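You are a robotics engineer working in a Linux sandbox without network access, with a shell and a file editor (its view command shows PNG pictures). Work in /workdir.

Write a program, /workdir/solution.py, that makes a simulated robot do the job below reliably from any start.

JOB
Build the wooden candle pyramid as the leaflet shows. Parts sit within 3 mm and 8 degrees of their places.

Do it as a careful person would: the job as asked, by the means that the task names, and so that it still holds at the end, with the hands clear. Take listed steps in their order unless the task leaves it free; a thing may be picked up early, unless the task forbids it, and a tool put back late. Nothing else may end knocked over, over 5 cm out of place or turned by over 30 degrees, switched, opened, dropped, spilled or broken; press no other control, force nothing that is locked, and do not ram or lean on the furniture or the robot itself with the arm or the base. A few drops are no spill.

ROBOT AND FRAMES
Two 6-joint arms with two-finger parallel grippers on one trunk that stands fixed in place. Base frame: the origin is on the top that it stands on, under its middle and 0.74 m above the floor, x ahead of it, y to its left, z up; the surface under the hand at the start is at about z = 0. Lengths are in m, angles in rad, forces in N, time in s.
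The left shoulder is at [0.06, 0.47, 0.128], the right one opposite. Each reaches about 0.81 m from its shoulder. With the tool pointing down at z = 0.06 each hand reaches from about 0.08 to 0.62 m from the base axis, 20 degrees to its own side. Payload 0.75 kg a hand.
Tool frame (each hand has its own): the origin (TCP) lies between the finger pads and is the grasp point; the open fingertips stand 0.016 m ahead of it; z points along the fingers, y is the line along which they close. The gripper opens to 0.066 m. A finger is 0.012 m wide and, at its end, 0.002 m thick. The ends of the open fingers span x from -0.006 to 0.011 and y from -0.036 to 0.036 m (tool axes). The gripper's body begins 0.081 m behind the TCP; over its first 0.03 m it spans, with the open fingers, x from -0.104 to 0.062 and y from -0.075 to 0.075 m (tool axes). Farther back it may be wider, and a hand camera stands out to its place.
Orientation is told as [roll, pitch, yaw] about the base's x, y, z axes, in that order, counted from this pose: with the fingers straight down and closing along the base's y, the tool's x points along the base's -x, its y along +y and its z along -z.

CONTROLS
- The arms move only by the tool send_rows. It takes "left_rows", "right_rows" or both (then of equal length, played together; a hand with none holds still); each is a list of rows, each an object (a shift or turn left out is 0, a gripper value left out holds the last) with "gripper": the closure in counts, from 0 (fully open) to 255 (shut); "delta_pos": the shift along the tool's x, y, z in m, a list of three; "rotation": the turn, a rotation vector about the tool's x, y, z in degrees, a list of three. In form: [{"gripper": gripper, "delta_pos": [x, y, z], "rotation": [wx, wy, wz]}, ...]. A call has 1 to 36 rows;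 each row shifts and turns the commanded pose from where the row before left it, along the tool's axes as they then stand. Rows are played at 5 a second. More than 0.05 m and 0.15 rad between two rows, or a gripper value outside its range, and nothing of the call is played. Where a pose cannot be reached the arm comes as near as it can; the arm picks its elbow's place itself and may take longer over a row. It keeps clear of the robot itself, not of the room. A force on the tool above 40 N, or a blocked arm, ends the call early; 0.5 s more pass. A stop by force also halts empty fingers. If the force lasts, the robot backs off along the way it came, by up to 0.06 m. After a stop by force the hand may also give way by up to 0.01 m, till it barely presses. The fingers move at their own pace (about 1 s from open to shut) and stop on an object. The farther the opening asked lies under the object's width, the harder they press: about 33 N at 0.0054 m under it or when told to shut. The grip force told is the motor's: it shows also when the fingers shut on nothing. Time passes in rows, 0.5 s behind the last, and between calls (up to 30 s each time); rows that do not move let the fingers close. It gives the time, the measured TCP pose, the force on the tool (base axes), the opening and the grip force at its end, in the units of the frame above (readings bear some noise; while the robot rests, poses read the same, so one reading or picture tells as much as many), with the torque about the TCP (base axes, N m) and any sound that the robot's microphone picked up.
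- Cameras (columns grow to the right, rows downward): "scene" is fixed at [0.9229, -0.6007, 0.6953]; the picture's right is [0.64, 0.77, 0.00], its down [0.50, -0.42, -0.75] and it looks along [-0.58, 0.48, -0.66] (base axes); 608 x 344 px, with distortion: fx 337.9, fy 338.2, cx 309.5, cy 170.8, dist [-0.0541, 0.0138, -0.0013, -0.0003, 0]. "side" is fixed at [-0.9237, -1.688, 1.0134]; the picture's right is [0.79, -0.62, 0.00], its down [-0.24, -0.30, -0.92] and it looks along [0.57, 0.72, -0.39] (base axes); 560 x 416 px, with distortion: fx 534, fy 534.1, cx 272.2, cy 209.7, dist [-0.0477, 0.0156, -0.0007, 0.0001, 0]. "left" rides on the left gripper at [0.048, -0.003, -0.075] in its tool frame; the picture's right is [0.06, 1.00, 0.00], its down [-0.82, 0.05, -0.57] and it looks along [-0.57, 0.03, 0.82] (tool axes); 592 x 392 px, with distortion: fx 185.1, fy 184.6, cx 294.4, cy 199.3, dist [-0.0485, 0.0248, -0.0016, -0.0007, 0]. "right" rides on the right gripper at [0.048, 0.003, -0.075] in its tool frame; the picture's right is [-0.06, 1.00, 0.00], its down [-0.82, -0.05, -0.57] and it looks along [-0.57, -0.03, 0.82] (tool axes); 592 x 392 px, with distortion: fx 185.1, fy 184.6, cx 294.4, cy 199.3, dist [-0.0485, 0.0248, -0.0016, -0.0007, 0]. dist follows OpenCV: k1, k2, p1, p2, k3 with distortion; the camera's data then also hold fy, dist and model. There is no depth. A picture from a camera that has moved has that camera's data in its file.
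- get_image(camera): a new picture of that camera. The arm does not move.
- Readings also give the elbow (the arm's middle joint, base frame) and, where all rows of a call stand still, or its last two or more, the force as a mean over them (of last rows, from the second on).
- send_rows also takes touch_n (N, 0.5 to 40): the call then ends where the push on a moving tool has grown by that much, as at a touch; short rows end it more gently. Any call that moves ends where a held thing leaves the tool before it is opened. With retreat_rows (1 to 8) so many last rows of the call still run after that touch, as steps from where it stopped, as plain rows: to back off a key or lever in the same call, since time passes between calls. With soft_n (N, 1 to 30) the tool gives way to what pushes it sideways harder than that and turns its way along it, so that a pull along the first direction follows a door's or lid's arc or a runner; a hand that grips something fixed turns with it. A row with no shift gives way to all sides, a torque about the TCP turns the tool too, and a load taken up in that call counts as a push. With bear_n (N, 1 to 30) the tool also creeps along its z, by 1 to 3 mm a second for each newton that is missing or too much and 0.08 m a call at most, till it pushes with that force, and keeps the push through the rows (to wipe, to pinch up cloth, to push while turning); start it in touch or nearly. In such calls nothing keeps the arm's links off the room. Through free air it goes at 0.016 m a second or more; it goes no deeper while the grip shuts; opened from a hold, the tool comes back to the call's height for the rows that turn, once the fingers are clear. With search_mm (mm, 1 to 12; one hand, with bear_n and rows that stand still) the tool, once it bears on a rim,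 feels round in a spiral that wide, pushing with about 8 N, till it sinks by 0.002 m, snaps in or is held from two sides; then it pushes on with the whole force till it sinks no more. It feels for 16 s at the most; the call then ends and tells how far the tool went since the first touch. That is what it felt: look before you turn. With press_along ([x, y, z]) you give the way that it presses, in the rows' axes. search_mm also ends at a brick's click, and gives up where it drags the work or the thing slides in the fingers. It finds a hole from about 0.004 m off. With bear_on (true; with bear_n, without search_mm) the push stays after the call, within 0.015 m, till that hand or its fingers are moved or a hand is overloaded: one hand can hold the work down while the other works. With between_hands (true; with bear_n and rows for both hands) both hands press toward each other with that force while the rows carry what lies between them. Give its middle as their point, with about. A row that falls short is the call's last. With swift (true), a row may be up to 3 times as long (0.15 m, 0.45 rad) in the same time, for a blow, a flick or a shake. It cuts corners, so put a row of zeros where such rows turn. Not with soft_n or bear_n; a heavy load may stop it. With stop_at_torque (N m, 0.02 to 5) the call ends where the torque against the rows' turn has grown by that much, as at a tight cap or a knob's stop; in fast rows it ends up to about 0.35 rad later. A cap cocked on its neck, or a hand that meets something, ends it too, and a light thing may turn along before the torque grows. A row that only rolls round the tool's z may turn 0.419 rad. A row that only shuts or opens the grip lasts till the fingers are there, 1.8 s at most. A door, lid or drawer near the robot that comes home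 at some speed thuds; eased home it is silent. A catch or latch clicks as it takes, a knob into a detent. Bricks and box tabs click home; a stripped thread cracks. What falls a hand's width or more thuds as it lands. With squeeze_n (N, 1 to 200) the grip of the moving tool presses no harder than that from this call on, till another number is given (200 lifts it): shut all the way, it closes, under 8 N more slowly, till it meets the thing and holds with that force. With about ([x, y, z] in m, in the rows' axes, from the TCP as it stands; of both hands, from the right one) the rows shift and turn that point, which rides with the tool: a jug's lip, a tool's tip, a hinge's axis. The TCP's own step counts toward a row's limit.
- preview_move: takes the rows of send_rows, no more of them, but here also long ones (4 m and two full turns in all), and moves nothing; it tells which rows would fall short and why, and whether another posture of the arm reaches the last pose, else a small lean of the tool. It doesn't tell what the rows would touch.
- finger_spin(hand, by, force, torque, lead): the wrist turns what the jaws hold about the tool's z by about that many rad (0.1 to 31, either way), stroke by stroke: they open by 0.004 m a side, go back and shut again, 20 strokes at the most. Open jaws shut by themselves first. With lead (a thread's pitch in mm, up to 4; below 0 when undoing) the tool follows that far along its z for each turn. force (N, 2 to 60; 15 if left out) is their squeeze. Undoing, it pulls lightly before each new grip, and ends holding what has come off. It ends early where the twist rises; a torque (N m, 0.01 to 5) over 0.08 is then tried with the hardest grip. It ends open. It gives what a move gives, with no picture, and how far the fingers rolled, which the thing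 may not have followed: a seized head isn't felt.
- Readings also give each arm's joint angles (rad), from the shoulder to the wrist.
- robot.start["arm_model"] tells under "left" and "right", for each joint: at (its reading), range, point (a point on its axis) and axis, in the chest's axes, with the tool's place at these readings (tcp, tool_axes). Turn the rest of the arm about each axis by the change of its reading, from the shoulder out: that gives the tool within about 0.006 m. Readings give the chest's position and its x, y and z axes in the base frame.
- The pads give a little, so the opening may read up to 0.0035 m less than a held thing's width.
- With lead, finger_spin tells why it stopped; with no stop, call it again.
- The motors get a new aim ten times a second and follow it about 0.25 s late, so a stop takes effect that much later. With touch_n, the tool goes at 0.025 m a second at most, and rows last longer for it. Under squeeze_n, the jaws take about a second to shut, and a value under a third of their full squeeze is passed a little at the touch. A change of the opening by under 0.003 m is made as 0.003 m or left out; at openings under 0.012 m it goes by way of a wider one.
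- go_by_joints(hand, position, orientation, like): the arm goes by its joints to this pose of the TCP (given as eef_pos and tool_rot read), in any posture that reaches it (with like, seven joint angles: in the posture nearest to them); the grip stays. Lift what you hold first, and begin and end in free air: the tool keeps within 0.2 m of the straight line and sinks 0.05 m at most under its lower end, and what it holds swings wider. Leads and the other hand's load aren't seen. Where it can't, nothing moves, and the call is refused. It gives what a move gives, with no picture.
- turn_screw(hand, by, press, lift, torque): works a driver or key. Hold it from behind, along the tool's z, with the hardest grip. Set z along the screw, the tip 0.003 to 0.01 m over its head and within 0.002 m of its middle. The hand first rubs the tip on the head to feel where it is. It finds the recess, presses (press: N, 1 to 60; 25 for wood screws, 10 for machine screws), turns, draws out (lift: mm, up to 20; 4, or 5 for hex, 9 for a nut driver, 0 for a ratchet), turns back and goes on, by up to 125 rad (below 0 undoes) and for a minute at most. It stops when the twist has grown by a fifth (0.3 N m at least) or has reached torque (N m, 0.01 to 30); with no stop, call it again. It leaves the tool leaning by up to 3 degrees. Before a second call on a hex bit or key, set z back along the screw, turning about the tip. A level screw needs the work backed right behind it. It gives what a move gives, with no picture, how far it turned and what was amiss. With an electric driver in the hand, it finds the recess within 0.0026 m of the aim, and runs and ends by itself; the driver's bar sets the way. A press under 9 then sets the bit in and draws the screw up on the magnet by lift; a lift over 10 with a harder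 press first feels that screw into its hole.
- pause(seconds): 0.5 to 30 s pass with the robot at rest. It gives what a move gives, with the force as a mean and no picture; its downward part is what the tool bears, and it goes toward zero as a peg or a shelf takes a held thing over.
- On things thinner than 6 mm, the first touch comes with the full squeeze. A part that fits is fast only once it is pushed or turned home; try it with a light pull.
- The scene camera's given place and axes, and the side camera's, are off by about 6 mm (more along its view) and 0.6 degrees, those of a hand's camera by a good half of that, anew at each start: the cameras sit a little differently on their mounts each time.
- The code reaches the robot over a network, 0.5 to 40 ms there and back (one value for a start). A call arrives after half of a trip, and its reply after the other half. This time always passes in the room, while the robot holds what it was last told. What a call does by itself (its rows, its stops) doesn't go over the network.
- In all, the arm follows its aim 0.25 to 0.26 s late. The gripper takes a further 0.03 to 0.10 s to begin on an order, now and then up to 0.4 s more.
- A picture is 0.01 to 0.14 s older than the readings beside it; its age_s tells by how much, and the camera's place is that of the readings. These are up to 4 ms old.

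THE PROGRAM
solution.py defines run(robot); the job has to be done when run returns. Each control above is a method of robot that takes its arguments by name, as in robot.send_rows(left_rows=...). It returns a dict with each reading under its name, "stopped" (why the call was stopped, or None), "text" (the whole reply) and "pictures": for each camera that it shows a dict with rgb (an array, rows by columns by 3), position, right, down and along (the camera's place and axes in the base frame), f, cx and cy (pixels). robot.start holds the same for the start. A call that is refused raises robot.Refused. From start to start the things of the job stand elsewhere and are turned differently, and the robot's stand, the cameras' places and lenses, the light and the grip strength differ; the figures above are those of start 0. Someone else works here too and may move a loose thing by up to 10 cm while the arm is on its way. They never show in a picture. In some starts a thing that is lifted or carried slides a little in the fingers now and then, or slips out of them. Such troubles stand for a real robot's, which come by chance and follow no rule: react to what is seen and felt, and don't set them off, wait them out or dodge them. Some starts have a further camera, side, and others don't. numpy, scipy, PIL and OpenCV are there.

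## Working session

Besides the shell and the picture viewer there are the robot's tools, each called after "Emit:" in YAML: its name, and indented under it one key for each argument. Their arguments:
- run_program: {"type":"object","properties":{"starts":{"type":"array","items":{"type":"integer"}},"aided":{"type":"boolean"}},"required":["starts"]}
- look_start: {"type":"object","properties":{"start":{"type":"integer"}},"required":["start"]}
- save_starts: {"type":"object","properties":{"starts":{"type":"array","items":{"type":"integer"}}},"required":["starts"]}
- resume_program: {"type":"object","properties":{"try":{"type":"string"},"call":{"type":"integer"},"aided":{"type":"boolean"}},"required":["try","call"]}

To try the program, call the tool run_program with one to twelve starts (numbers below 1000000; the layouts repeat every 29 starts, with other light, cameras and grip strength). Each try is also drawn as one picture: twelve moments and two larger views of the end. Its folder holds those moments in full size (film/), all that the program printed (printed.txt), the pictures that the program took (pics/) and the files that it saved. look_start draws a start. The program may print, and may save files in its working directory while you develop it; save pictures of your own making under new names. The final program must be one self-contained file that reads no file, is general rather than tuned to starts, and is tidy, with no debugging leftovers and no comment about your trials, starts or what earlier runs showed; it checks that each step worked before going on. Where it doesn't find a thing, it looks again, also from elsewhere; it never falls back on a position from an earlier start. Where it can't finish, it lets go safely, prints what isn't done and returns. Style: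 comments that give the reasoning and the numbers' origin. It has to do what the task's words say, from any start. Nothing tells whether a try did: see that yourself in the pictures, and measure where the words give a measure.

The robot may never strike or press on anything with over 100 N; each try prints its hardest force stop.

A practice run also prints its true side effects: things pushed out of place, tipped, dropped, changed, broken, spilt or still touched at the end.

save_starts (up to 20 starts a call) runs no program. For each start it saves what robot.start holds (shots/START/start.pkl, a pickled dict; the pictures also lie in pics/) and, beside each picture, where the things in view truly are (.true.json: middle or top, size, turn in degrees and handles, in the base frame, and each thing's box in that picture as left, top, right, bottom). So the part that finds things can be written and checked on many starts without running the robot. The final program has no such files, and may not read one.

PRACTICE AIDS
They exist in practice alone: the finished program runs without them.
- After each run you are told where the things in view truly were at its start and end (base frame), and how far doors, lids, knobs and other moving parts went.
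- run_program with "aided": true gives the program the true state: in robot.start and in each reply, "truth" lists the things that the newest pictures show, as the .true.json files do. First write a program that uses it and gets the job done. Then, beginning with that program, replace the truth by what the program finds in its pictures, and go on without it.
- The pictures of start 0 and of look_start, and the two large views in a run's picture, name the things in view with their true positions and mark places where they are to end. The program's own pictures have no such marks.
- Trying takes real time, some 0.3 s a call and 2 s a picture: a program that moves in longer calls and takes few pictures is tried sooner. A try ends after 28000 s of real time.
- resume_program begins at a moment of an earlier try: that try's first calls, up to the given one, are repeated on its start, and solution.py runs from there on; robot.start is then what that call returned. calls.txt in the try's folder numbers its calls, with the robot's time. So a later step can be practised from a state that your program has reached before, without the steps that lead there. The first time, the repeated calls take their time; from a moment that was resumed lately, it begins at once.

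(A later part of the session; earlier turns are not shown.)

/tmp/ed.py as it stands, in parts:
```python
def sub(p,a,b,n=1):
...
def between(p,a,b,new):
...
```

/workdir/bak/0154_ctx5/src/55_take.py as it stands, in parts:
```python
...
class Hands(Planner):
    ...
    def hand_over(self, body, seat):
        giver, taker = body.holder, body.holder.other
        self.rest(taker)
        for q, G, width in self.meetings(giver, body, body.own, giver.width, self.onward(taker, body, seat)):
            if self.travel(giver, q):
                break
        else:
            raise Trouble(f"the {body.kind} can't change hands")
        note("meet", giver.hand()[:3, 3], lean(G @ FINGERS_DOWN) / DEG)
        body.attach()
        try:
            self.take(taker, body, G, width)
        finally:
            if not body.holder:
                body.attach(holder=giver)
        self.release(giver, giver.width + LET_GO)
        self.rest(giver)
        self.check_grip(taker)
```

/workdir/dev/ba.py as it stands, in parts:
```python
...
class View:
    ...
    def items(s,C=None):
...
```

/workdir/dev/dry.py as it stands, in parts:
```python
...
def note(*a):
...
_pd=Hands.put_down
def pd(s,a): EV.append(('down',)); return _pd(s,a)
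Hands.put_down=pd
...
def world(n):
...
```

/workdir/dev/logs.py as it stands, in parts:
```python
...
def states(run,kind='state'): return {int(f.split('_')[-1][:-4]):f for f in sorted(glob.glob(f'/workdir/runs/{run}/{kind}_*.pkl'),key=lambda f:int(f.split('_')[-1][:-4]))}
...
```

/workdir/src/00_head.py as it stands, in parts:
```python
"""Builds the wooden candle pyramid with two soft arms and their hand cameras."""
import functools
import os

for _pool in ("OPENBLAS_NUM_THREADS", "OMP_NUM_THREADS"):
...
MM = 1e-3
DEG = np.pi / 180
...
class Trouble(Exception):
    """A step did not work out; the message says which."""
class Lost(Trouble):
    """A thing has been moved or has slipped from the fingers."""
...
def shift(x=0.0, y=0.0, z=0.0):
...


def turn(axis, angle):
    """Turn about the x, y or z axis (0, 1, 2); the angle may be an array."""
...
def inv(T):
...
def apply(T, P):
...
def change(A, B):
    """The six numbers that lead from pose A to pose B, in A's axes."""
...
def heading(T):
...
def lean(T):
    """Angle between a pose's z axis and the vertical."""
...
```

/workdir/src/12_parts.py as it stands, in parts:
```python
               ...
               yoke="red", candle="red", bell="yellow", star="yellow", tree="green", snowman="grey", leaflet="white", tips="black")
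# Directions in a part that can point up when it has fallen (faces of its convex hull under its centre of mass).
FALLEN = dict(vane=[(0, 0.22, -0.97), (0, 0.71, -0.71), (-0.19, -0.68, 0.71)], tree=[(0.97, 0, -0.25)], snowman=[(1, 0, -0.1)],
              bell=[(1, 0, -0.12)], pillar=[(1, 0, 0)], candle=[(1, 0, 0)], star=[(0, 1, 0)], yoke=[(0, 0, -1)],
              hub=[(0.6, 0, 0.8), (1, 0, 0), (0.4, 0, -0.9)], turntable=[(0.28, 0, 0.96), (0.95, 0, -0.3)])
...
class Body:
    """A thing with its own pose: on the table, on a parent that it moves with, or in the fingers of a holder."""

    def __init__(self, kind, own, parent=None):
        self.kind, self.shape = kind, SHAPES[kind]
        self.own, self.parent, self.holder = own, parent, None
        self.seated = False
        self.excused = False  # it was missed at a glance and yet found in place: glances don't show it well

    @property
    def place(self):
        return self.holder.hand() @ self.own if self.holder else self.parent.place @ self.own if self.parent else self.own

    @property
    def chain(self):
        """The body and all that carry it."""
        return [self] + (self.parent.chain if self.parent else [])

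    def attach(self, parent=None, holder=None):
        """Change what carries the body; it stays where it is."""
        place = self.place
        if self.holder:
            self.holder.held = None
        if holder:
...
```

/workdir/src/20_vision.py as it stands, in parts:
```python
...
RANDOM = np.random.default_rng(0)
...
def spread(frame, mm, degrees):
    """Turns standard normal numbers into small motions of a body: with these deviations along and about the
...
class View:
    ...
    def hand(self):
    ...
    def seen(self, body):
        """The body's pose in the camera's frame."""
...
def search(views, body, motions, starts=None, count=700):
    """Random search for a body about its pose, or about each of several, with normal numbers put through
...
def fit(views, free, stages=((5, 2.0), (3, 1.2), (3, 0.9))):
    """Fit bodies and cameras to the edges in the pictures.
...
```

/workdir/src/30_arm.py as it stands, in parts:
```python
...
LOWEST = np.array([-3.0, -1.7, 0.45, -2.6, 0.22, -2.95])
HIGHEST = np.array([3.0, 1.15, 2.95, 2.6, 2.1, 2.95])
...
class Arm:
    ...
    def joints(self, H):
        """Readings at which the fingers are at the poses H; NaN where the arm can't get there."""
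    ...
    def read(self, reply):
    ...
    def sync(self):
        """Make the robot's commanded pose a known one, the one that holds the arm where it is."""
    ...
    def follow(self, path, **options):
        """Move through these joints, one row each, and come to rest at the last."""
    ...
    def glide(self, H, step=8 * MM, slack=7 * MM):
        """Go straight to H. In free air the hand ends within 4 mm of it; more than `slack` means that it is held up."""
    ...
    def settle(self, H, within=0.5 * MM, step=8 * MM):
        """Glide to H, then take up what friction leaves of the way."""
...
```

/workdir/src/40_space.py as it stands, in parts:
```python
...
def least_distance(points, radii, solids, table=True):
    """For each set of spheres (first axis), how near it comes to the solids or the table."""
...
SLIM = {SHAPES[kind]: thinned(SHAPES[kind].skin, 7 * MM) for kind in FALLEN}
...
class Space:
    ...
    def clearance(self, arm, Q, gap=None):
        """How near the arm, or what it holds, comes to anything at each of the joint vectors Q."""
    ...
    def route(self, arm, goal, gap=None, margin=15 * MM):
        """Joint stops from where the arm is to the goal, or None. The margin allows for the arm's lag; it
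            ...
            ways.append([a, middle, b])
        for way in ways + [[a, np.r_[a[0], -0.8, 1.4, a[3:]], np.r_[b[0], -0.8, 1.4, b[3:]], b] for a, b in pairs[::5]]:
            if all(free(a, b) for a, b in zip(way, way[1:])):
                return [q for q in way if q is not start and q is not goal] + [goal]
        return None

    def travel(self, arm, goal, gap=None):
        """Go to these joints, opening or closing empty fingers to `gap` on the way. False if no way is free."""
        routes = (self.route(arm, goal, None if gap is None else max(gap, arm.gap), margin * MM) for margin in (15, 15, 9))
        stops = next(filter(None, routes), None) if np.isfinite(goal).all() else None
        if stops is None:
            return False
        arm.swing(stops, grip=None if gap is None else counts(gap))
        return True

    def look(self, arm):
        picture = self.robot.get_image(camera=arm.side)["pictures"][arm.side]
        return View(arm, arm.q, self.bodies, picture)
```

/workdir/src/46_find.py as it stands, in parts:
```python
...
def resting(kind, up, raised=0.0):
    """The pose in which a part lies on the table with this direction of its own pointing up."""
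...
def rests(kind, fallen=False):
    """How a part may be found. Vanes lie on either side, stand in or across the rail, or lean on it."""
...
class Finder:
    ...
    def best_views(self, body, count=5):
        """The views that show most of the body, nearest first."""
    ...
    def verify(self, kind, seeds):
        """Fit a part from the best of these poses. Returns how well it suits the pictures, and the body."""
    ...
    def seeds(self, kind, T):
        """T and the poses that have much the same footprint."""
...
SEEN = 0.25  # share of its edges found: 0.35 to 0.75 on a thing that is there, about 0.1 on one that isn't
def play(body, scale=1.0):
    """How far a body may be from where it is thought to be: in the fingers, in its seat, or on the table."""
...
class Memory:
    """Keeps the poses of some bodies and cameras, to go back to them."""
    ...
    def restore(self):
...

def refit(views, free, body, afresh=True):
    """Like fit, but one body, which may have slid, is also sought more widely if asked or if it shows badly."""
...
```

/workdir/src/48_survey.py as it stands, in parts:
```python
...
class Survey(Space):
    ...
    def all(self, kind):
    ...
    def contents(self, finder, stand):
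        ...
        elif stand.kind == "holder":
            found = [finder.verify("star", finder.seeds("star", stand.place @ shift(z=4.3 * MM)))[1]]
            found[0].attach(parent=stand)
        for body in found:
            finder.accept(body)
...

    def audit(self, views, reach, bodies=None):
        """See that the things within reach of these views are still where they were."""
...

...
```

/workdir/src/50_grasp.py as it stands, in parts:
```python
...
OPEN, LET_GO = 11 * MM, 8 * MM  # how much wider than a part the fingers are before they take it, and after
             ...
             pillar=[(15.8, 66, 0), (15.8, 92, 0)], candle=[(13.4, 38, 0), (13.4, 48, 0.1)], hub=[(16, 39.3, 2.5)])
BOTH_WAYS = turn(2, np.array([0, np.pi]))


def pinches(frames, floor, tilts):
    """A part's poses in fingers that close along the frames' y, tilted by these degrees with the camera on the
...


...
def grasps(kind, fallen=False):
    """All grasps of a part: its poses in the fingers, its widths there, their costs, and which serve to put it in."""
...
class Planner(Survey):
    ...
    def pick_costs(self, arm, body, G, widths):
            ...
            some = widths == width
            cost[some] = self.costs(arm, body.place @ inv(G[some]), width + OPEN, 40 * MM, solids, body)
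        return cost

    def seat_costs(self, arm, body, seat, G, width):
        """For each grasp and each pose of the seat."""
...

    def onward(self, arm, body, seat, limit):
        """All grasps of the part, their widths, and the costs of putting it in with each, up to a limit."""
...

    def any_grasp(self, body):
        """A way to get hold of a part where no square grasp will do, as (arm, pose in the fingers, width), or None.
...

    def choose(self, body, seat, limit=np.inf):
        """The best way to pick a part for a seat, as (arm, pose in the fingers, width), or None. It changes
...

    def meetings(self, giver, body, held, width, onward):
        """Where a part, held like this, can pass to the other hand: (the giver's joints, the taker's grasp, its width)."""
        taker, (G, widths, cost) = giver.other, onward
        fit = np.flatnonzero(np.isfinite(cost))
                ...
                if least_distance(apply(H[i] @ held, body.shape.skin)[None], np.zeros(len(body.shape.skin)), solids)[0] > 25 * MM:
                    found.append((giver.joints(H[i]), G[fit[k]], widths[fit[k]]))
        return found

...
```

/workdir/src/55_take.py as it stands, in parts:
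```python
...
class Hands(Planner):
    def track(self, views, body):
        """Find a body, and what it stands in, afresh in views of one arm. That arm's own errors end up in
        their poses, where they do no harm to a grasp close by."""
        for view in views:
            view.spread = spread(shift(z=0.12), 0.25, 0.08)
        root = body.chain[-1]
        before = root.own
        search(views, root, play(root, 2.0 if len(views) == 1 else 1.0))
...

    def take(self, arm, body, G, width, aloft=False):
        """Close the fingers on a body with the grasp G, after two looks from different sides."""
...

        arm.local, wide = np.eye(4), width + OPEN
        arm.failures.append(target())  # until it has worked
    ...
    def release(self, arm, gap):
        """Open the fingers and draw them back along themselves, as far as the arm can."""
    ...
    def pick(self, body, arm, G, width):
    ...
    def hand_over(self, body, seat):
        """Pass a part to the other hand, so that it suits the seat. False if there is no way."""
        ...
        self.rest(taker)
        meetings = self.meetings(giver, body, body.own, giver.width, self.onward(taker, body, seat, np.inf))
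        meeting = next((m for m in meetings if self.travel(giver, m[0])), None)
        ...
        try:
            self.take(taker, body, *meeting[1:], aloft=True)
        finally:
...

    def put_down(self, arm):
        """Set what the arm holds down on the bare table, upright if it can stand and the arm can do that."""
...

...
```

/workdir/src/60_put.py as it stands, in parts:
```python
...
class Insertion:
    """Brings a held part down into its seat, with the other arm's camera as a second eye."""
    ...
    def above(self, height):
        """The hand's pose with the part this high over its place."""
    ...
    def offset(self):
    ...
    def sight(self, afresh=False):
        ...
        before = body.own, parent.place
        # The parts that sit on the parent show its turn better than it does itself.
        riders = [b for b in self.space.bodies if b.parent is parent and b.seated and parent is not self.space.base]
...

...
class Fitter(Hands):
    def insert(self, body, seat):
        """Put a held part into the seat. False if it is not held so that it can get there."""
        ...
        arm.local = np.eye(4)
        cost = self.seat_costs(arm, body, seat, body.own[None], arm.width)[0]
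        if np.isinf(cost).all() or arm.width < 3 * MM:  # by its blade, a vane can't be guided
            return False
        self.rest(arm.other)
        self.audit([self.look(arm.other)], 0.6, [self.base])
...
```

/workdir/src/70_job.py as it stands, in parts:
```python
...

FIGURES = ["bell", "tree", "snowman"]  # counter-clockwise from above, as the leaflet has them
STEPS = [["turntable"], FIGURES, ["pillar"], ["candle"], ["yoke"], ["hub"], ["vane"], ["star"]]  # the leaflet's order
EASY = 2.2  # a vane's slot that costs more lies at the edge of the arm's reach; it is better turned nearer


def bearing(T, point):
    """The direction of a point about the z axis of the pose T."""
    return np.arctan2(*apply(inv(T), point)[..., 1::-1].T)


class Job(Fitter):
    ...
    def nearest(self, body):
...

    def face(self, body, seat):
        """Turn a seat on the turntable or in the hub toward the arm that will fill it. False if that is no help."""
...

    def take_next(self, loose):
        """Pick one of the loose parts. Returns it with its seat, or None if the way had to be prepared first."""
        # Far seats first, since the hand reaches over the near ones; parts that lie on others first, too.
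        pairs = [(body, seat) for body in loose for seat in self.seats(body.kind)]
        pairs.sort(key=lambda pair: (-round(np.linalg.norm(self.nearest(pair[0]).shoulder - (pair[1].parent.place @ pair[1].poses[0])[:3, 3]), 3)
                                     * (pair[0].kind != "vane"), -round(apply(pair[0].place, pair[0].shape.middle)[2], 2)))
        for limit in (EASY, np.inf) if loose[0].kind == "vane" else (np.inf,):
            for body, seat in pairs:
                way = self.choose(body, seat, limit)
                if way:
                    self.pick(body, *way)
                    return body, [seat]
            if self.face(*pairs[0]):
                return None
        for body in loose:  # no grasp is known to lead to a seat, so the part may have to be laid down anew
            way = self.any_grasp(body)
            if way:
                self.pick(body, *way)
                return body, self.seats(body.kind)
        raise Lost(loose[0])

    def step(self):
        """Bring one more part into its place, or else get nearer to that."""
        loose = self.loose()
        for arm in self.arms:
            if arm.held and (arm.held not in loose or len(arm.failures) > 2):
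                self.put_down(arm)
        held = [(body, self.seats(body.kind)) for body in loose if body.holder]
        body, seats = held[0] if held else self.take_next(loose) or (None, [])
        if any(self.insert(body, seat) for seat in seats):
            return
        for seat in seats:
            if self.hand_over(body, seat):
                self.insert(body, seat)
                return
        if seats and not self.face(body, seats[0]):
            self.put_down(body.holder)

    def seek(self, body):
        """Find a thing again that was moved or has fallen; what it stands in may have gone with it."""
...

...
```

View /workdir/v/a.png

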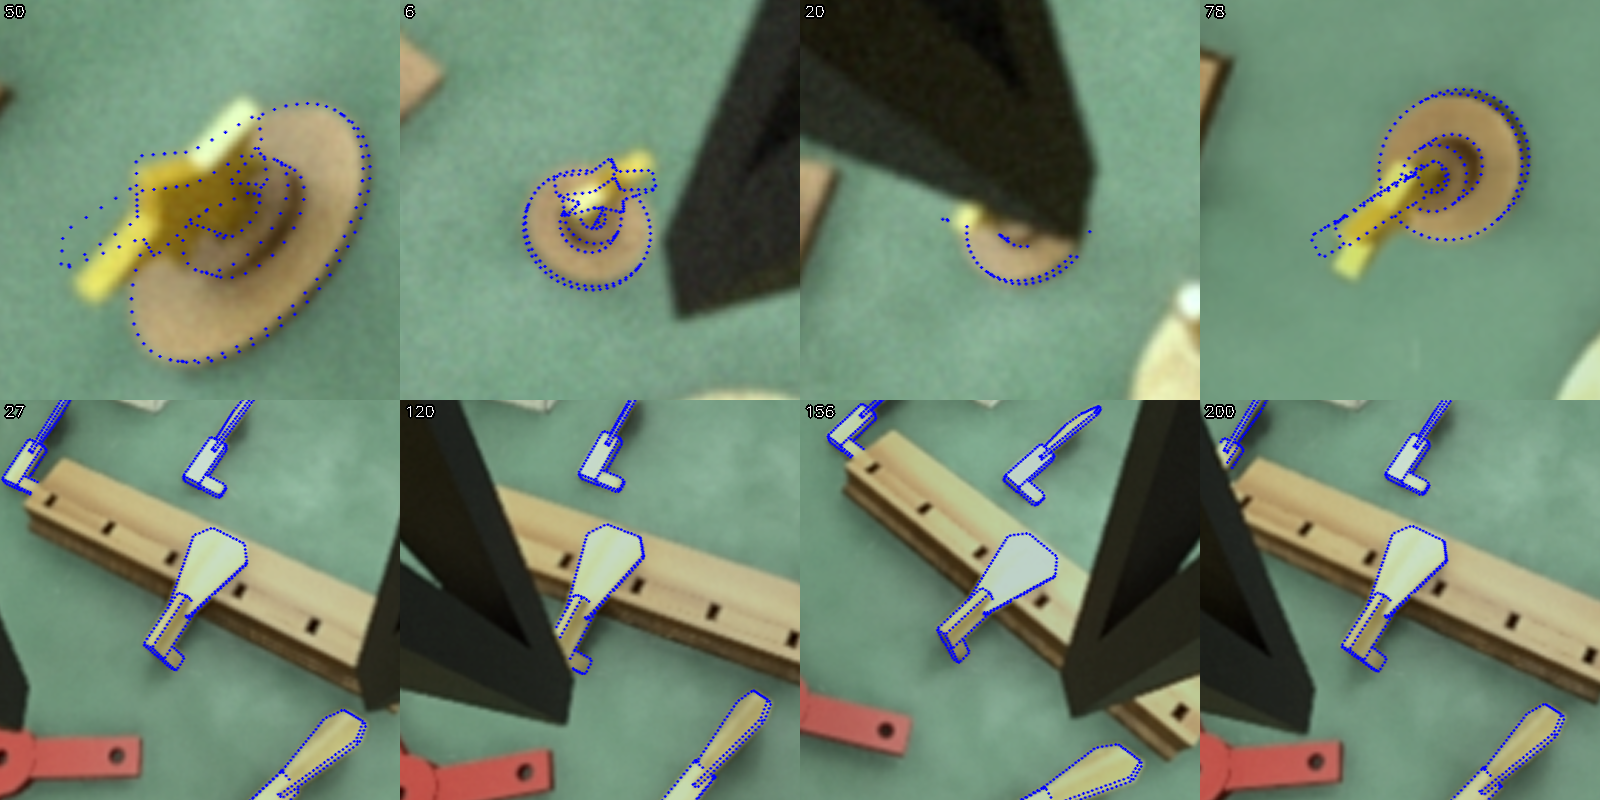

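```bash
cd /workdir; awk '$1>=990 && $1<=1045' runs/029_start62/notes.txt | cut -c1-220 | grep -v -E " (down|wiggled|at grasp|shut) "; echo; awk '$1>=880 && $1<=945' runs/029_start64/notes.txt | cut -c1-200 | grep -v -E " (down|wiggled) " | tail -22
```

```text
993  136 grip vane 0.488 49.7 [-0.1 -0.1 -0.4 -2.2 4.4 -1.6]
994  136 audit bas 0.39/53
995  136 insert vane left 1.41 [-1.1 0.3 1.2 -0.6 1.6 1.3]
997  136 grip vane 0.411 50.7 [0.4 0.2 -1.2 4.4 8.4 6.7]
1001  137 sight hub 0.52/175 bas 0.50/56 van 0.54/167 grip [-0.3 0.1 -0.0 0.2 -0.0 -2.1] parent [-0.2 0.0 0.5 -1.6 8.1 5.9] 
1006  137 sight hub 0.50/170 bas 0.51/69 van 0.56/169 grip [-0.1 -0.1 0.1 -2.4 -0.5 -1.2] parent [0.2 0.2 0.0 1.3 -1.2 1.4] 
1012  137 sight hub 0.24/170 bas 0.48/82 van 0.67/147 grip [0.3 0.0 -0.1 1.6 0.4 1.6] parent [0.3 0.3 -0.6 10.0 -16.0 24.3] 
1013  137 TROUBLE the hub is not where it was
1027  138 confirm base 0.452 460
1027  153 confirm hub 0.622 198
1029  153 audit bas 0.41/53
1030  153 insert vane left 3.07 [-1.1 0.3 1.2 -0.6 1.5 1.3]
1032  153 grip vane 0.442 53 [0.5 -0.0 -0.8 5.6 6.8 -1.6]
1036  153 sight hub 0.49/190 bas 0.46/91 van 0.58/179 grip [0.6 0.1 -0.4 1.8 -5.1 -1.7] parent [0.0 0.1 0.4 8.2 -4.5 2.1] 
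1040  154 sight hub 0.48/178 bas 0.45/113 van 0.62/174 grip [-0.0 -0.1 0.0 0.2 0.2 1.2] parent [0.1 0.1 0.3 3.2 -0.5 -1.3] 

898  109 insert vane left 1.97 [-1.4 0.3 1.2 0.3 1.6 -1.2]
900  109 grip vane 0.543 74.4 [-0.4 -0.0 0.5 1.5 0.4 -1.6]
904  110 sight hub 0.79/110 bas 0.53/55 van 0.58/154 grip [0.5 -0.2 0.4 -15.0 9.7 3.2] parent [-0.5 0.2 0.2 -3.8 5.3 2.3] 
908  110 sight hub 0.79/114 bas 0.51/57 van 0.62/146 grip [0.1 -0.1 0.1 -10.1 2.4 1.3] parent [0.2 0.2 -0.0 2.1 -1.0 0.6] 
915  110 sight hub 0.79/126 bas 0.52/63 van 0.62/108 grip [-0.1 -0.1 -0.2 -5.7 0.3 1.5] parent [0.1 -0.0 -0.1 5.4 6.4 15.1] 
920  111 sight hub 0.77/159 bas 0.51/82 van 0.63/141 grip [0.4 -0.9 0.3 -65.8 59.6 25.4] parent [0.3 0.5 -0.2 27.3 -28.4 4.8] 
920  111 SEATED vane [0.5 -1.2 0.5 -62.4 55.1 11.4]
920  111 CHECKPOINT 18
920  113 pick star right 27.3 [1.0 0.8 32.2] 6.6
925  114 track star 1 0.702 40.9 [0.0 0.3 0.2 4.8 2.7 -0.2]
925  114 audit bas 0.54/86 pil 0.59/70 can 0.63/20 hol 0.82/50 sta 0.71/40 yok 0.45/72 hub 0.80/17 tre 0.60/24 bel 0.67/55 tur 0.72/100
929  115 track star 2 0.642 87.7 [0.2 -1.2 0.3 -5.5 -2.4 0.1]
933  115 at grasp [0.6 0.7 0.5 0.4 2.0 3.8]
934  115 shut 5.8 6.6
937  115 grip star 0.603 48.2 [-0.3 -0.0 0.6 4.2 -16.4 0.1]
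938  115 audit bas 0.37/54
938  118 TROUBLE there is no place to put the star down
939  118 audit bas 0.36/54
939  122 TROUBLE there is no place to put the star down
940  122 audit bas 0.36/54
942  125 insert star right 0.775 [1.2 0.3 1.2 0.3 1.3 -0.7]
944  125 grip star 0.47 44.7 [-0.1 0.0 0.4 4.4 4.9 -4.2]
```

```bash
cd /workdir; ./save ctx7a; cat > /tmp/e1.py <<'E'
exec(open('/tmp/ed.py').read())
# ---- planning with the wheel's turn
between('src/50_grasp.py','    def onward(self, arm, body, seat, limit):','    def any_grasp(','''    def turned_costs(self, arm, body, seat, G, width):
        """For each grasp the least cost of putting the part in, and the turn that the seat's wheel needs for it."""
        wheel, start, costs = seat.parent, seat.parent.own, []
        angles = TURNS if body.kind in FIGURES + ["vane"] else TURNS[:1]
        for angle in angles:
            wheel.own = start @ turn(2, angle)
            costs.append(self.seat_costs(arm, body, seat, G, width).min(1) + (1 + 0.25 * abs(angle)) * bool(angle))
        wheel.own = start
        return np.min(costs, 0), angles[np.argmin(costs, 0)]

    def onward(self, arm, body, seat):
        """All grasps of the part, their widths, the costs of putting it in with each, and the wheel's turns for that."""
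        G, widths, cost, final = grasps(body.kind, lean(body.place) > 0.5 and not body.holder)
        there, angles = np.full(len(G), np.inf), np.zeros(len(G))
        for width in np.unique(widths[final]):
            some = final & (widths == width)
            there[some], angles[some] = self.turned_costs(arm, body, seat, G[some], width)
        return G, widths, cost + there, angles

''')
between('src/50_grasp.py','    def choose(self, body, seat, limit=np.inf):','    def meetings(','''    def choose(self, body, seat, onward=None):
        """The best way to pick a part for a seat, as (arm, pose in the fingers, width, the wheel's turn), or None.
        It changes hands on the way only if it must."""
        G, widths, own, _ = grasps(body.kind, lean(body.place) > 0.5)
        picks = {arm: self.pick_costs(arm, body, G, widths) for arm in self.arms}
        if not np.isfinite(list(picks.values())).any():
            return None
        onward = {arm: self.onward(arm, body, seat) for arm in self.arms}
        for direct in (True, False):
            ways = sorted((cost, k, arm.side) for arm in self.arms if direct or np.isfinite(onward[arm.other][2]).any()
                          for k, cost in enumerate(picks[arm] + (onward[arm][2] if direct else own)) if np.isfinite(cost))
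            for _, k, side in ways[:12] + ways[12::1 + len(ways) // 25]:
                arm = self.arms[side == "right"]
                if direct:
                    return arm, G[k], widths[k], onward[arm][3][k]
                for *_, angle in self.meetings(arm, body, G[k], widths[k], onward[arm.other]):
                    return arm, G[k], widths[k], angle
        return None

'''.replace(', onward=None',''))
sub('src/50_grasp.py','''other hand: (the giver's joints, the taker's grasp, its width)."""
        taker, (G, widths, cost) = giver.other, onward''','''other hand: the giver's joints, the taker's grasp, its
        width, and the wheel's turn that goes with it."""
        taker, (G, widths, cost, angles) = giver.other, onward''')
sub('src/50_grasp.py','G[fit[k]], widths[fit[k]]))','G[fit[k]], widths[fit[k]], angles[fit[k]]))')
sub('src/50_grasp.py','BOTH_WAYS = turn(','''TURNS = np.array(sorted(range(-150, 181, 30), key=abs)) * DEG  # by which a wheel may bring a seat nearer
BOTH_WAYS = turn(''')
sub('src/55_take.py','self.onward(taker, body, seat, np.inf)','self.onward(taker, body, seat)')
sub('src/55_take.py','*meeting[1:], aloft=True','*meeting[1:3], aloft=True')
between('src/55_take.py','    def put_down(self, arm):',None,'''    def put_down(self, arm, seat=None):
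        """Set what the arm holds down on the bare table, upright if it can stand and the arm can do that, and
        if possible so that it can be taken from there to the seat."""
        body, count, spots = arm.held, 600, []
        note("down!", body)
        self.rest(arm.other)
        arm.local, held = np.eye(4), body.own
        solids, skin = self.solids(arm, (body, arm.other)), SLIM[body.shape]
        for rest in rests(body.kind)[:2] * (body.kind != "star") + [resting(body.kind, up) for up in FALLEN[body.kind]]:
            T = shift(*RANDOM.uniform((0.1, -0.35), (0.45, 0.35), (count, 2)).T, 0.5 * MM) @ turn(2, RANDOM.uniform(-np.pi, np.pi, count)) @ rest
            cost = self.costs(arm, T @ inv(held), arm.width + LET_GO, 40 * MM, solids)
            cost[least_distance(apply(T, skin), np.full(len(skin), 25 * MM), solids, False) < 4 * MM] = np.inf
            spots += list(T[np.argsort(cost)[:min(6, np.isfinite(cost).sum())]])

        def handy(T):
            body.holder, body.own = None, T
            way = self.choose(body, seat)
            body.holder, body.own = arm, held
            return way is not None

        for T in itertools.chain(filter(handy, spots if seat else []), spots):
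            if self.travel(arm, arm.joints(shift(z=40 * MM) @ T @ inv(held))):
                arm.sync()
                arm.settle(T @ inv(held), MM, 4 * MM)
                body.attach()
                return self.release(arm, arm.width + LET_GO)
        raise Trouble(f"there is no place to put the {body.kind} down")

    def turn_wheel(self, wheel, angle):
        """Turn the turntable or the hub, stroke by stroke, as far as a free hand can."""
        goal = wheel.own @ turn(2, angle)
        for _ in range(5):
            left = heading(inv(wheel.own) @ goal)
            if abs(left) < 10 * DEG or not any(self.stroke(wheel, left / parts) for parts in (1, 2, 3) if abs(left) / parts < 100 * DEG):
                return

    def stroke(self, wheel, angle):
        """Turn the turntable by its spindle, or the hub by one of its vanes. False if no hand can."""
        handles = [body for body in self.all("vane") if body.parent is wheel] or [wheel]
        start, ways = wheel.own, []
        for arm, handle in ((arm, handle) for arm in self.arms if not arm.held for handle in handles):
            G, widths, cost, final = grasps(handle.kind)
            along = []
            for share in np.linspace(0, 1, 5):
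                wheel.own = start @ turn(2, share * angle)
                along.append(self.pick_costs(arm, handle, G[final], widths[final]))
            total = cost[final] + np.max(along, 0)
            ways.append((total.min(), arm, handle, G[final][total.argmin()], widths[final][total.argmin()]))
        wheel.own = start
        cost, arm, handle, G, width = min(ways, key=lambda way: way[0])
        if np.isinf(cost):
            return False
        note("turn", wheel, angle / DEG, arm.side, cost)
        self.rest(arm.other)
        parent, own = handle.parent, handle.own
        self.take(arm, handle, G, width)
        handle.attach(parent=parent)
        handle.own, handle.seated = handle.own if handle is wheel else own, True
        axis, H = wheel.place, arm.hand()
        try:
            arc = arm.joints(axis @ turn(2, np.linspace(0, angle, 3 + int(abs(angle) / (3 * DEG))))[1:] @ inv(axis) @ H)
            arm.follow(arc[np.isfinite(arc).all(1).cumprod() > 0])
            arm.glide(arm.hand())
        finally:
            wheel.own = wheel.own @ turn(2, heading(inv(axis) @ arm.hand() @ inv(H) @ axis))
            self.release(arm, width + LET_GO)
        self.track([self.look(arm)], handle)
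        return True
''')
sub('src/00_head.py','import functools\n','import functools\nimport itertools\n')
sub('src/60_put.py','''        cost = self.seat_costs(arm, body, seat, body.own[None], arm.width)[0]
        if np.isinf(cost).all() or arm.width < 3 * MM:  # by its blade, a vane can't be guided
            return False
''','''        (cost,), (angle,) = self.turned_costs(arm, body, seat, body.own[None], arm.width)
        if np.isinf(cost) or arm.width < 3 * MM:  # by its blade, a vane can't be guided
            return False
        self.turn_wheel(seat.parent, angle)
        cost = self.seat_costs(arm, body, seat, body.own[None], arm.width)[0]
''')
between('src/70_job.py','FIGURES = [','STEPS = ','')
between('src/70_job.py','EASY = 2.2','\n\ndef bearing','')
sub('src/12_parts.py','# Directions in a part that can point up','''FIGURES = ["bell", "tree", "snowman"]  # counter-clockwise from above, as the leaflet has them
WHEELS = ("turntable", "hub")  # once seated, they turn freely
# Directions in a part that can point up''')
between('src/70_job.py','    def face(self, body, seat):','    def seek(','''    def take_next(self, loose):
        """Pick one of the loose parts. Returns it with the seats that it is meant for."""
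        # Far seats first, since the hand reaches over the near ones; parts that lie on others first, too.
        pairs = [(body, seat) for body in loose for seat in self.seats(body.kind)]
        pairs.sort(key=lambda pair: (-round(np.linalg.norm(self.nearest(pair[0]).shoulder - (pair[1].parent.place @ pair[1].poses[0])[:3, 3]), 3)
                                     * (pair[0].kind != "vane"), -round(apply(pair[0].place, pair[0].shape.middle)[2], 2)))
        for body, seat in pairs:
            way = self.choose(body, seat)
            if way:
                self.turn_wheel(seat.parent, way[3])
                self.pick(body, *way[:3])
                return body, [seat]
        for body in loose:  # no grasp is known to lead to a seat, so the part may have to be laid down anew
            way = self.any_grasp(body)
            if way:
                self.pick(body, *way)
                return body, self.seats(body.kind)
        raise Lost(loose[0])

    def step(self):
        """Bring one more part into its place, or else get nearer to that."""
        loose = self.loose()
        for arm in self.arms:
            if arm.held and (arm.held not in loose or len(arm.failures) > 2):
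                self.put_down(arm)
        held = [(body, self.seats(body.kind)) for body in loose if body.holder]
        body, seats = held[0] if held else self.take_next(loose)
        if any(self.insert(body, seat) for seat in seats):
            return
        for seat in seats:
            if self.hand_over(body, seat):
                self.insert(body, seat)
                return
        self.put_down(body.holder, seats[0])

''')
E
python3 /tmp/e1.py && (python3 dev/dry.py 029_start59:853 029_start60:929 029_start61:849 > /tmp/d1.txt 2>&1 & python3 dev/dry.py 029_start69:887 029_start66:839 029_start64:920 > /tmp/d2.txt 2>&1; wait; cat /tmp/d1.txt /tmp/d2.txt)
```

```text
Traceback (most recent call last):
  File "/workdir/dev/dry.py", line 52, in <module>
    S.build(); S.finish()
    ~~~~~~~^^
  File "/workdir/src/70_job.py", line 167, in build
    self.step()
    ~~~~~~~~~^^
  File "/workdir/src/70_job.py", line 79, in step
    self.put_down(body.holder, seats[0])
    ~~~~~~~~~~~~~^^^^^^^^^^^^^^^^^^^^^^^
TypeError: pd() takes 2 positional arguments but 3 were given
Traceback (most recent call last):
  File "/workdir/dev/dry.py", line 52, in <module>
    S.build(); S.finish()
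    ~~~~~~~^^
  File "/workdir/src/70_job.py", line 167, in build
    self.step()
    ~~~~~~~~~^^
  File "/workdir/src/70_job.py", line 79, in step
    self.put_down(body.holder, seats[0])
    ~~~~~~~~~~~~~^^^^^^^^^^^^^^^^^^^^^^^
TypeError: pd() takes 2 positional arguments but 3 were given
```

```bash
cd /workdir; sed -i "s/^def pd(s,a): EV.append(('down',)); return _pd(s,a)/def pd(s,*a): EV.append(('down',)); return _pd(s,*a)/" dev/dry.py; cat > dd <<'E'
#!/bin/bash
# dd states... : dry runs on two cores
cd /workdir; printf '%s\n' "$@" | xargs -P 2 -n 1 timeout 560 python3 dev/dry.py 2>&1 | cut -c1-420
E
chmod +x dd; ./dd 029_start59:853 029_start60:929 029_start61:849 029_start69:887 029_start66:839 029_start64:920
```

```text
029_start60:929 ok 11s rows 699  TURN89l TURN89l van:r2.9 sta:l0.7
029_start59:853 ok 14s rows 705  van:rv van:r>1.7 sta:l0.7
029_start69:887 ok 13s rows 788  van:rv van:r>2.4 sta:l0.9
029_start61:849 ok 25s rows 1356  van:rv TURN-59l van:r>1.5 van:rv van:r>1.4 sta:l0.8
029_start66:839 ok 22s rows 1246  TURN-60l van:r>1.4 van:rv van:r>1.5 sta:l0.8
029_start64:920 FAIL ten goes brought no progress 40s rows 114  sta:rv [there is no place to put the star down]v [there is no place to put the star down]v [there is no place to put the star down]v [there is no place to put the star down]v [there is no place to put the star down]v [there is no place to put the star down]v [there is no place to put the star down]v [there is no place to put the star down]v [there is no 
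```

```bash
cd /workdir; cat > /tmp/t2.py <<'E'
import sys; sys.argv=['x']
exec(open('/workdir/dev/dry.py').read())
for n in ('029_start59:853','029_start69:887','029_start61:849','029_start66:839'):
    S=world(n); print(n,'base',S.base.own[:2,3].round(3),'rail',S.all('rail')[0].own[:2,3].round(3),round(heading(S.all('rail')[0].own)/DEG))
    for b in S.loose():
        G,w,own,fin=grasps('vane'); 
        print('  ',b.place[:3,3].round(3),'x',b.place[:3,0],'up',b.place[2,:3],[{round(x*1e3,1):int(np.isfinite(c[w==x]).sum()) for x in np.unique(w)} for c in [S.pick_costs(a,b,G,w) for a in S.arms]][1].values())
S=world('029_start64:920'); b=S.all('star')[0]; print(b.place[:3,3],S.base.own[:3,3])
seat=S.seats('star')[0]; way=S.choose(b,seat); S.pick(b,*way[:3]); arm=b.holder; print(arm.side,arm.q,S.clearance(arm,arm.q[None])*1e3)
cost=S.seat_costs(arm,b,seat,b.own[None],arm.width)[0]; print(cost)
for k in np.argsort(cost)[:2]:
    q=arm.joints(Insertion(S,b,seat,seat.poses[k]).above(seat.depth+0.02)); print(q,S.clearance(arm,q[None])*1e3,[S.route(arm,q) is not None for _ in range(4)])
E
python3 /tmp/t2.py
```

```text
029_start59:853 base [0.31 0.07] rail [ 0.36 -0.2 ] 0
   [ 0.02 -0.11  0.01] x [-0.95  0.29  0.16] up [ 0.16 -0.97  0.17] dict_values([0, 0, 0, 3])
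029_start69:887 base [ 0.32 -0.07] rail [ 0.4  -0.34] 2
   [ 0.18 -0.11  0.  ] x [0.14 0.98 0.15] up [ 0.15 -0.99  0.07] dict_values([0, 0, 0, 5])
029_start61:849 base [0.37 0.02] rail [ 0.41 -0.25] 0
   [ 0.11 -0.06  0.01] x [-0.66 -0.73  0.16] up [ 0.16 -0.98  0.1 ] dict_values([0, 0, 0, 10])
   [ 0.46 -0.26  0.01] x [-0.17 -0.98  0.14] up [ 0.14 -0.99  0.1 ] dict_values([0, 0, 0, 0])
029_start66:839 base [0.37 0.01] rail [ 0.41 -0.25] 0
   [ 0.65 -0.33  0.01] x [0.15 0.98 0.16] up [ 0.16 -0.98  0.08] dict_values([0, 0, 0, 7])
   [ 0.55 -0.22  0.01] x [0.89 0.43 0.17] up [ 0.17 -0.98  0.07] dict_values([27, 0, 0, 4])
[0.37 0.05 0.  ] [ 0.21  0.02 -0.  ]Traceback (most recent call last):
  File "/tmp/t2.py", line 9, in <module>
    seat=S.seats('star')[0]; way=S.choose(b,seat); S.pick(b,*way[:3]); arm=b.holder; print(arm.side,arm.q,S.clearance(arm,arm.q[None])*1e3)
                                                             ~~~^^^^
TypeError: 'NoneType' object is not subscriptable
```

```bash
cd /workdir; cat > /tmp/t2.py <<'E'
import sys; sys.argv=['x']
exec(open('/workdir/dev/dry.py').read())
S=world('029_start64:920'); b=S.all('star')[0]; print(b.place[:3,3],heading(b.place)/DEG,S.base.own[:3,3],S.all('leaflet')[0].own[:3,3])
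seat=S.seats('star')[0]; G,w,own,fin=grasps('star')
for a in S.arms: print(a.side,S.pick_costs(a,b,G,w),S.onward(a,b,seat)[2])
S.pick(b,*S.any_grasp(b)); arm=b.holder; print(arm.side,arm.q,S.clearance(arm,arm.q[None])*1e3)
S.rest(arm.other)
cost=S.seat_costs(arm,b,seat,b.own[None],arm.width)[0]; print(cost)
for k in np.argsort(cost)[:2]:
    q=arm.joints(Insertion(S,b,seat,seat.poses[k]).above(seat.depth+0.02)); print(q,S.clearance(arm,q[None])*1e3,[S.route(arm,q) is not None for _ in range(4)])
H=arm.hand(); print([S.clearance(arm,arm.joints(shift(z=d)@H)[None])[0].round(4) for d in np.arange(0,.2,.02)])
E
python3 /tmp/t2.py
```

```text
[0.37 0.05 0.  ] 126.95876341130578 [ 0.21  0.02 -0.  ] [0.43 0.08 0.  ]
left [inf inf inf inf inf inf inf inf inf inf inf inf inf inf inf inf inf inf inf inf] [1.62 1.62 1.52 1.52 1.53 1.53 1.71 1.71 0.99 0.99 0.74 0.74 0.72 0.72 0.92 0.92 1.23 1.23 2.2  2.2 ]
right [inf inf inf inf inf inf inf inf inf inf inf inf inf inf inf inf inf inf inf inf] [1.63 1.63 1.55 1.55 1.64 1.64  inf  inf 1.17 1.17 0.85 0.85 0.8  0.8  1.01 1.01 1.25 1.25 2.25 2.25]
right [ 0.87  0.96  0.57  0.51  1.47 -1.37] [7.]
[ inf  inf 0.74 0.77  inf  inf]
[ 1.36  0.24  1.22 -0.21  1.25  0.56] [14.98] [False, False, False, False]
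[ 1.15  0.26  1.19  0.35  1.29 -0.74] [14.78] [False, False, False, False]
[np.float64(0.007), np.float64(-0.0035), np.float64(nan), np.float64(nan), np.float64(nan), np.float64(nan), np.float64(nan), np.float64(nan), np.float64(nan), np.float64(nan)]
```

```bash
cd /workdir; awk '$1>=1001 && $1<=1013' runs/029_start62/notes.txt | cut -c1-260 | grep -E " (down|wiggled|sight) " | sed 's/grip.*offset/offset/'; ./pic 0.9 029_62:1006 029_62:1012
```

```text
1001  137 sight hub 0.52/175 bas 0.50/56 van 0.54/167 grip [-0.3 0.1 -0.0 0.2 -0.0 -2.1] parent [-0.2 0.0 0.5 -1.6 8.1 5.9] 
1006  137 sight hub 0.50/170 bas 0.51/69 van 0.56/169 grip [-0.1 -0.1 0.1 -2.4 -0.5 -1.2] parent [0.2 0.2 0.0 1.3 -1.2 1.4] 
1007  137 down 15.5 [-0.3 1.1 14.6 1.0 -1.5 -2.0] [1.5 -4.6 2.0]
1008  137 down 9.61 [-0.5 1.3 9.6 3.5 -1.2 -3.8] [2.7 -6.4 1.8]
1009  137 down 4.62 [-0.5 0.8 3.7 2.7 0.7 -1.7] [2.8 -4.8 1.5]
1010  137 down -1.29 [0.9 1.1 -0.0 5.4 -1.2 -0.5] [3.6 -4.9 5.2]
1012  137 sight hub 0.24/170 bas 0.48/82 van 0.67/147 grip [0.3 0.0 -0.1 1.6 0.4 1.6] parent [0.3 0.3 -0.6 10.0 -16.0 24.3] 
```

View /workdir/v/a.png

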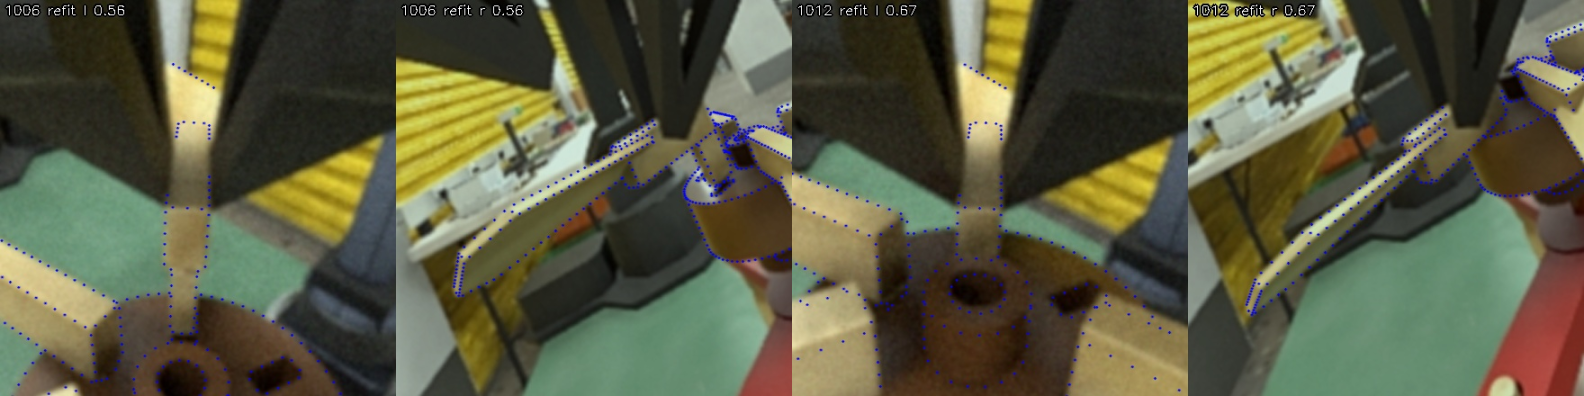

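```bash
cd /workdir; cat > /tmp/e2.py <<'E'
exec(open('/tmp/ed.py').read())
# ---- star twists
sub('src/50_grasp.py','''        picks = {arm: self.pick_costs(arm, body, G, widths) for arm in self.arms}
        if not np.isfinite(list(picks.values())).any():
            return None
''','''        twists = TWISTS if body.spins and not body.seated else TWISTS[:1]
        twisted = {arm: np.array([self.pick_costs(arm, body, G @ turn(2, a), widths) + abs(a) for a in twists]) for arm in self.arms}
        picks = {arm: twisted[arm].min(0) for arm in self.arms}
        if not np.isfinite(list(picks.values())).any():
            return None
''')
sub('src/50_grasp.py','''                if direct:
                    return arm, G[k], widths[k], onward[arm][3][k]
                for *_, angle in self.meetings(arm, body, G[k], widths[k], onward[arm.other]):
                    return arm, G[k], widths[k], angle
''','''                angles = [onward[arm][3][k]] if direct else [m[3] for m in self.meetings(arm, body, G[k], widths[k], onward[arm.other])]
                if angles:
                    return arm, G[k] @ turn(2, twists[twisted[arm][:, k].argmin()]), widths[k], angles[0]
''')
sub('src/50_grasp.py','BOTH_WAYS = turn(','''TWISTS = np.array([0, 15, -15, 30, -30, 42, -42]) * DEG  # by which the closing fingers may turn the star in its holder
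BOTH_WAYS = turn(''')
sub('src/50_grasp.py','''def pinches(frames''','''def opening(body, width):
    """The gap with which the fingers come at a part; the star may stand askew between them."""
    return width + (30 * MM if body.kind == "star" and body.spins else OPEN)


def pinches(frames''')
sub('src/50_grasp.py','inv(G[some]), width + OPEN, 40','inv(G[some]), opening(body, width), 40')
sub('src/55_take.py','np.eye(4), width + OPEN','np.eye(4), opening(body, width)')
sub('src/12_parts.py','''    def attach(self, parent=None''','''    @property
    def spins(self):
        """Whether it can turn freely on its parent."""
        return self.kind in ("turntable", "hub", "star") and self.parent is not None

    def attach(self, parent=None''')
sub('src/12_parts.py','WHEELS = ("turntable", "hub")  # once seated, they turn freely\n','')
# ---- routes
between('src/40_space.py','        for way in ways + [[a, np.r_','    def travel(','''        for way in ways + [[a, np.r_[a[0], -0.8, 1.4, a[3:]], np.r_[b[0], -0.8, 1.4, b[3:]], b] for a, b in pairs[::5]]:
            if all(free(a, b) for a, b in zip(way, way[1:])):
                return [q for q in way if q is not start and q is not goal] + [goal]
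        # In a tight spot, trees of random steps grow from both ends until they meet.
        trees = [[start, q] for q in outs], [[goal, q] for q in ins]
        for tree, other in (trees, trees[::-1]) * 250:
            way = tree[RANDOM.integers(len(tree))]
            q = np.clip(way[-1] + RANDOM.normal(size=6) * 0.4 * 0.05 ** RANDOM.random(), LOWEST + 0.02, HIGHEST - 0.02)
            if free(way[-1], q):
                tree.append(way + [q])
                rest = min(other, key=lambda way: np.linalg.norm(way[-1] - q))
                if free(q, rest[-1]):
                    way = (tree[-1] + rest[::-1])[::1 if tree is trees[0] else -1]
                    for a in way:  # cut out the detours
                        k = next(k for k, b in enumerate(way) if b is a)
                        del way[k + 1:next((j for j in range(len(way) - 1, k + 1, -1) if free(a, way[j])), k + 1)]
                    return way[1:]
        return None

''')
sub('src/40_space.py','for margin in (15, 15, 9))','for margin in (15, 10, 7))')
# ---- wheels in fits
between('src/46_find.py','def refit(',None,'''def overall(found, bodies):
    """The share of these bodies' edges that a fit found, and their number."""
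    shares, numbers = np.array([found[body] for body in bodies]).T
    return shares @ numbers / max(numbers.sum(), 1), numbers.sum()


def refit(views, free, body, afresh=True):
    """Like fit, but one body, which may have slid, is also sought more widely if asked or if it shows badly."""
    start, found = body.own, fit(views, free)
    if afresh or found[body][0] < SEEN + 0.1:
        near, body.own = Memory(free, views), start
        search(views, body, play(body, 3.5))
        again = fit(views, free)
        if again[body][0] > found[body][0] + 0.05:
            return again
        near.restore()
    return found


def fit_turned(views, free, wheel, span):
    """Like fit, but from all turns of a wheel within `span` degrees either way; the one that shows most edges stays."""
    start, results = Memory(free, views), []
    for degrees in range(-span, span + 1, 6):
        start.restore()
        wheel.own = wheel.own @ turn(2, degrees * DEG)
        found = fit(views, free)
        results.append((overall(found, free)[0] - 1e-4 * abs(degrees), found, Memory(free, views)))
    _, found, best = max(results, key=lambda result: result[0])
    best.restore()
    return found
''')
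between('src/48_survey.py','    def audit(',None,'''    def riders(self, body):
        """The parts on a wheel, which show its turn better than it does itself."""
        return [b for b in self.bodies if b.parent is body and body.spins]

    def audit(self, views, reach, bodies=None):
        """See that the things within reach of these views are still where they were."""
        near = [b for b in bodies or self.bodies if not (b.holder or b.excused or b.kind == "leaflet")
                and min(np.linalg.norm(apply(view.seen(b), b.shape.middle)) for view in views) < reach] if views else []
        if near:
            memory = Memory(near, views)
            found = fit(views, {body: play(body) for body in near})
            note("audit", " ".join("%s %.2f/%d" % (b.kind[:3], s, n) for b, (s, n) in found.items() if n > 10))
            memory.restore()
            for body, (share, count) in found.items():
                if share < SEEN - 0.05 and count > 25 and not self.confirm(views, body):
                    if not (body.parent in near and self.confirm(views, body.parent) and self.confirm(views, body)):
                        raise Lost(body)

    def confirm(self, views, body):
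        """Whether a body is close to where it is thought to be. A wheel may have turned there, with all that is on it."""
        free = {body: play(body, 2), **{b: play(b, 0.1) for b in self.riders(body)}}
        cameras, start = Memory([], views), Memory(free, views)
        for view in views:
            view.spread = spread(shift(z=0.12), 1.5, 0.4)
        if body.spins:
            found = fit_turned(views, free, body, 90 if body.kind == "star" else 180)
        else:
            found = fit(views, free, ((10, 4.0), (5, 2.0), (3, 1.2), (3, 0.9)))
        share, count = overall(found, free)
        note("confirm", body, share, count)
        there = share > SEEN + 0.08 and count > 20
        (cameras if there else start).restore()
        return there
''')
sub('src/48_survey.py','''            found = [finder.verify("star", finder.seeds("star", stand.place @ shift(z=4.3 * MM)))[1]]
            found[0].attach(parent=stand)
''','''            found = [Body("star", shift(z=4.3 * MM), stand)]
            self.confirm(finder.best_views(found[0]), found[0])
''')
between('src/55_take.py','        root = body.chain[-1]\n        before','    def take(','''        root, before = body.chain[-1], Memory(body.chain, [])
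        if root is not self.base:  # of which little shows from close to the pyramid
            search(views, root, play(root, 2.0 if len(views) == 1 else 1.0))
        wheel = next((link for link in body.chain if link.spins), body)
        free = {link: play(link) for link in body.chain + self.riders(wheel)}
        share, count = fit_turned(views, free, wheel, 18 * wheel.spins)[body]
        note("track", body, len(views), share, count, change(before.bodies[root], root.own) * 1e3, heading(inv(before.bodies[wheel]) @ wheel.own) / DEG)
        if share < SEEN and count > 8:
            before.restore()
            raise Lost(body)

''')
between('src/60_put.py','        # The parts that sit on the parent show','        for view in views:\n            view.arm.local','''        riders = [b for b in self.space.riders(parent) if b is not body]
        free = {link: play(link) for link in parent.chain + riders + [body]}
        found = refit(views, free, body, afresh)
        if parent.spins and overall(found, [parent] + riders)[0] < SEEN + 0.1:
            found = fit_turned(views, free, parent, 18)
        note("sight", " ".join("%s %.2f/%d" % (b.kind[:3], s, n) for b, (s, n) in found.items() if b not in riders), "offset", self.offset() * 1e3, "grip", change(before[0], body.own) * 1e3, "parent", change(before[1], parent.place) * 1e3)
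        for group in ([parent] + riders, [body]):
            share, count = overall(found, group)
            if share < SEEN and count > 20:
                raise Lost(group[0])
''')
E
python3 /tmp/e2.py && ./dd 029_start64:920 029_start64:920 029_start64:920 029_start64:920
```

```text
029_start64:920 ok 2s rows 268  sta:l0.7
029_start64:920 ok 3s rows 268  sta:l0.7
029_start64:920 ok 2s rows 268  sta:l0.7
029_start64:920 ok 3s rows 268  sta:l0.7
```

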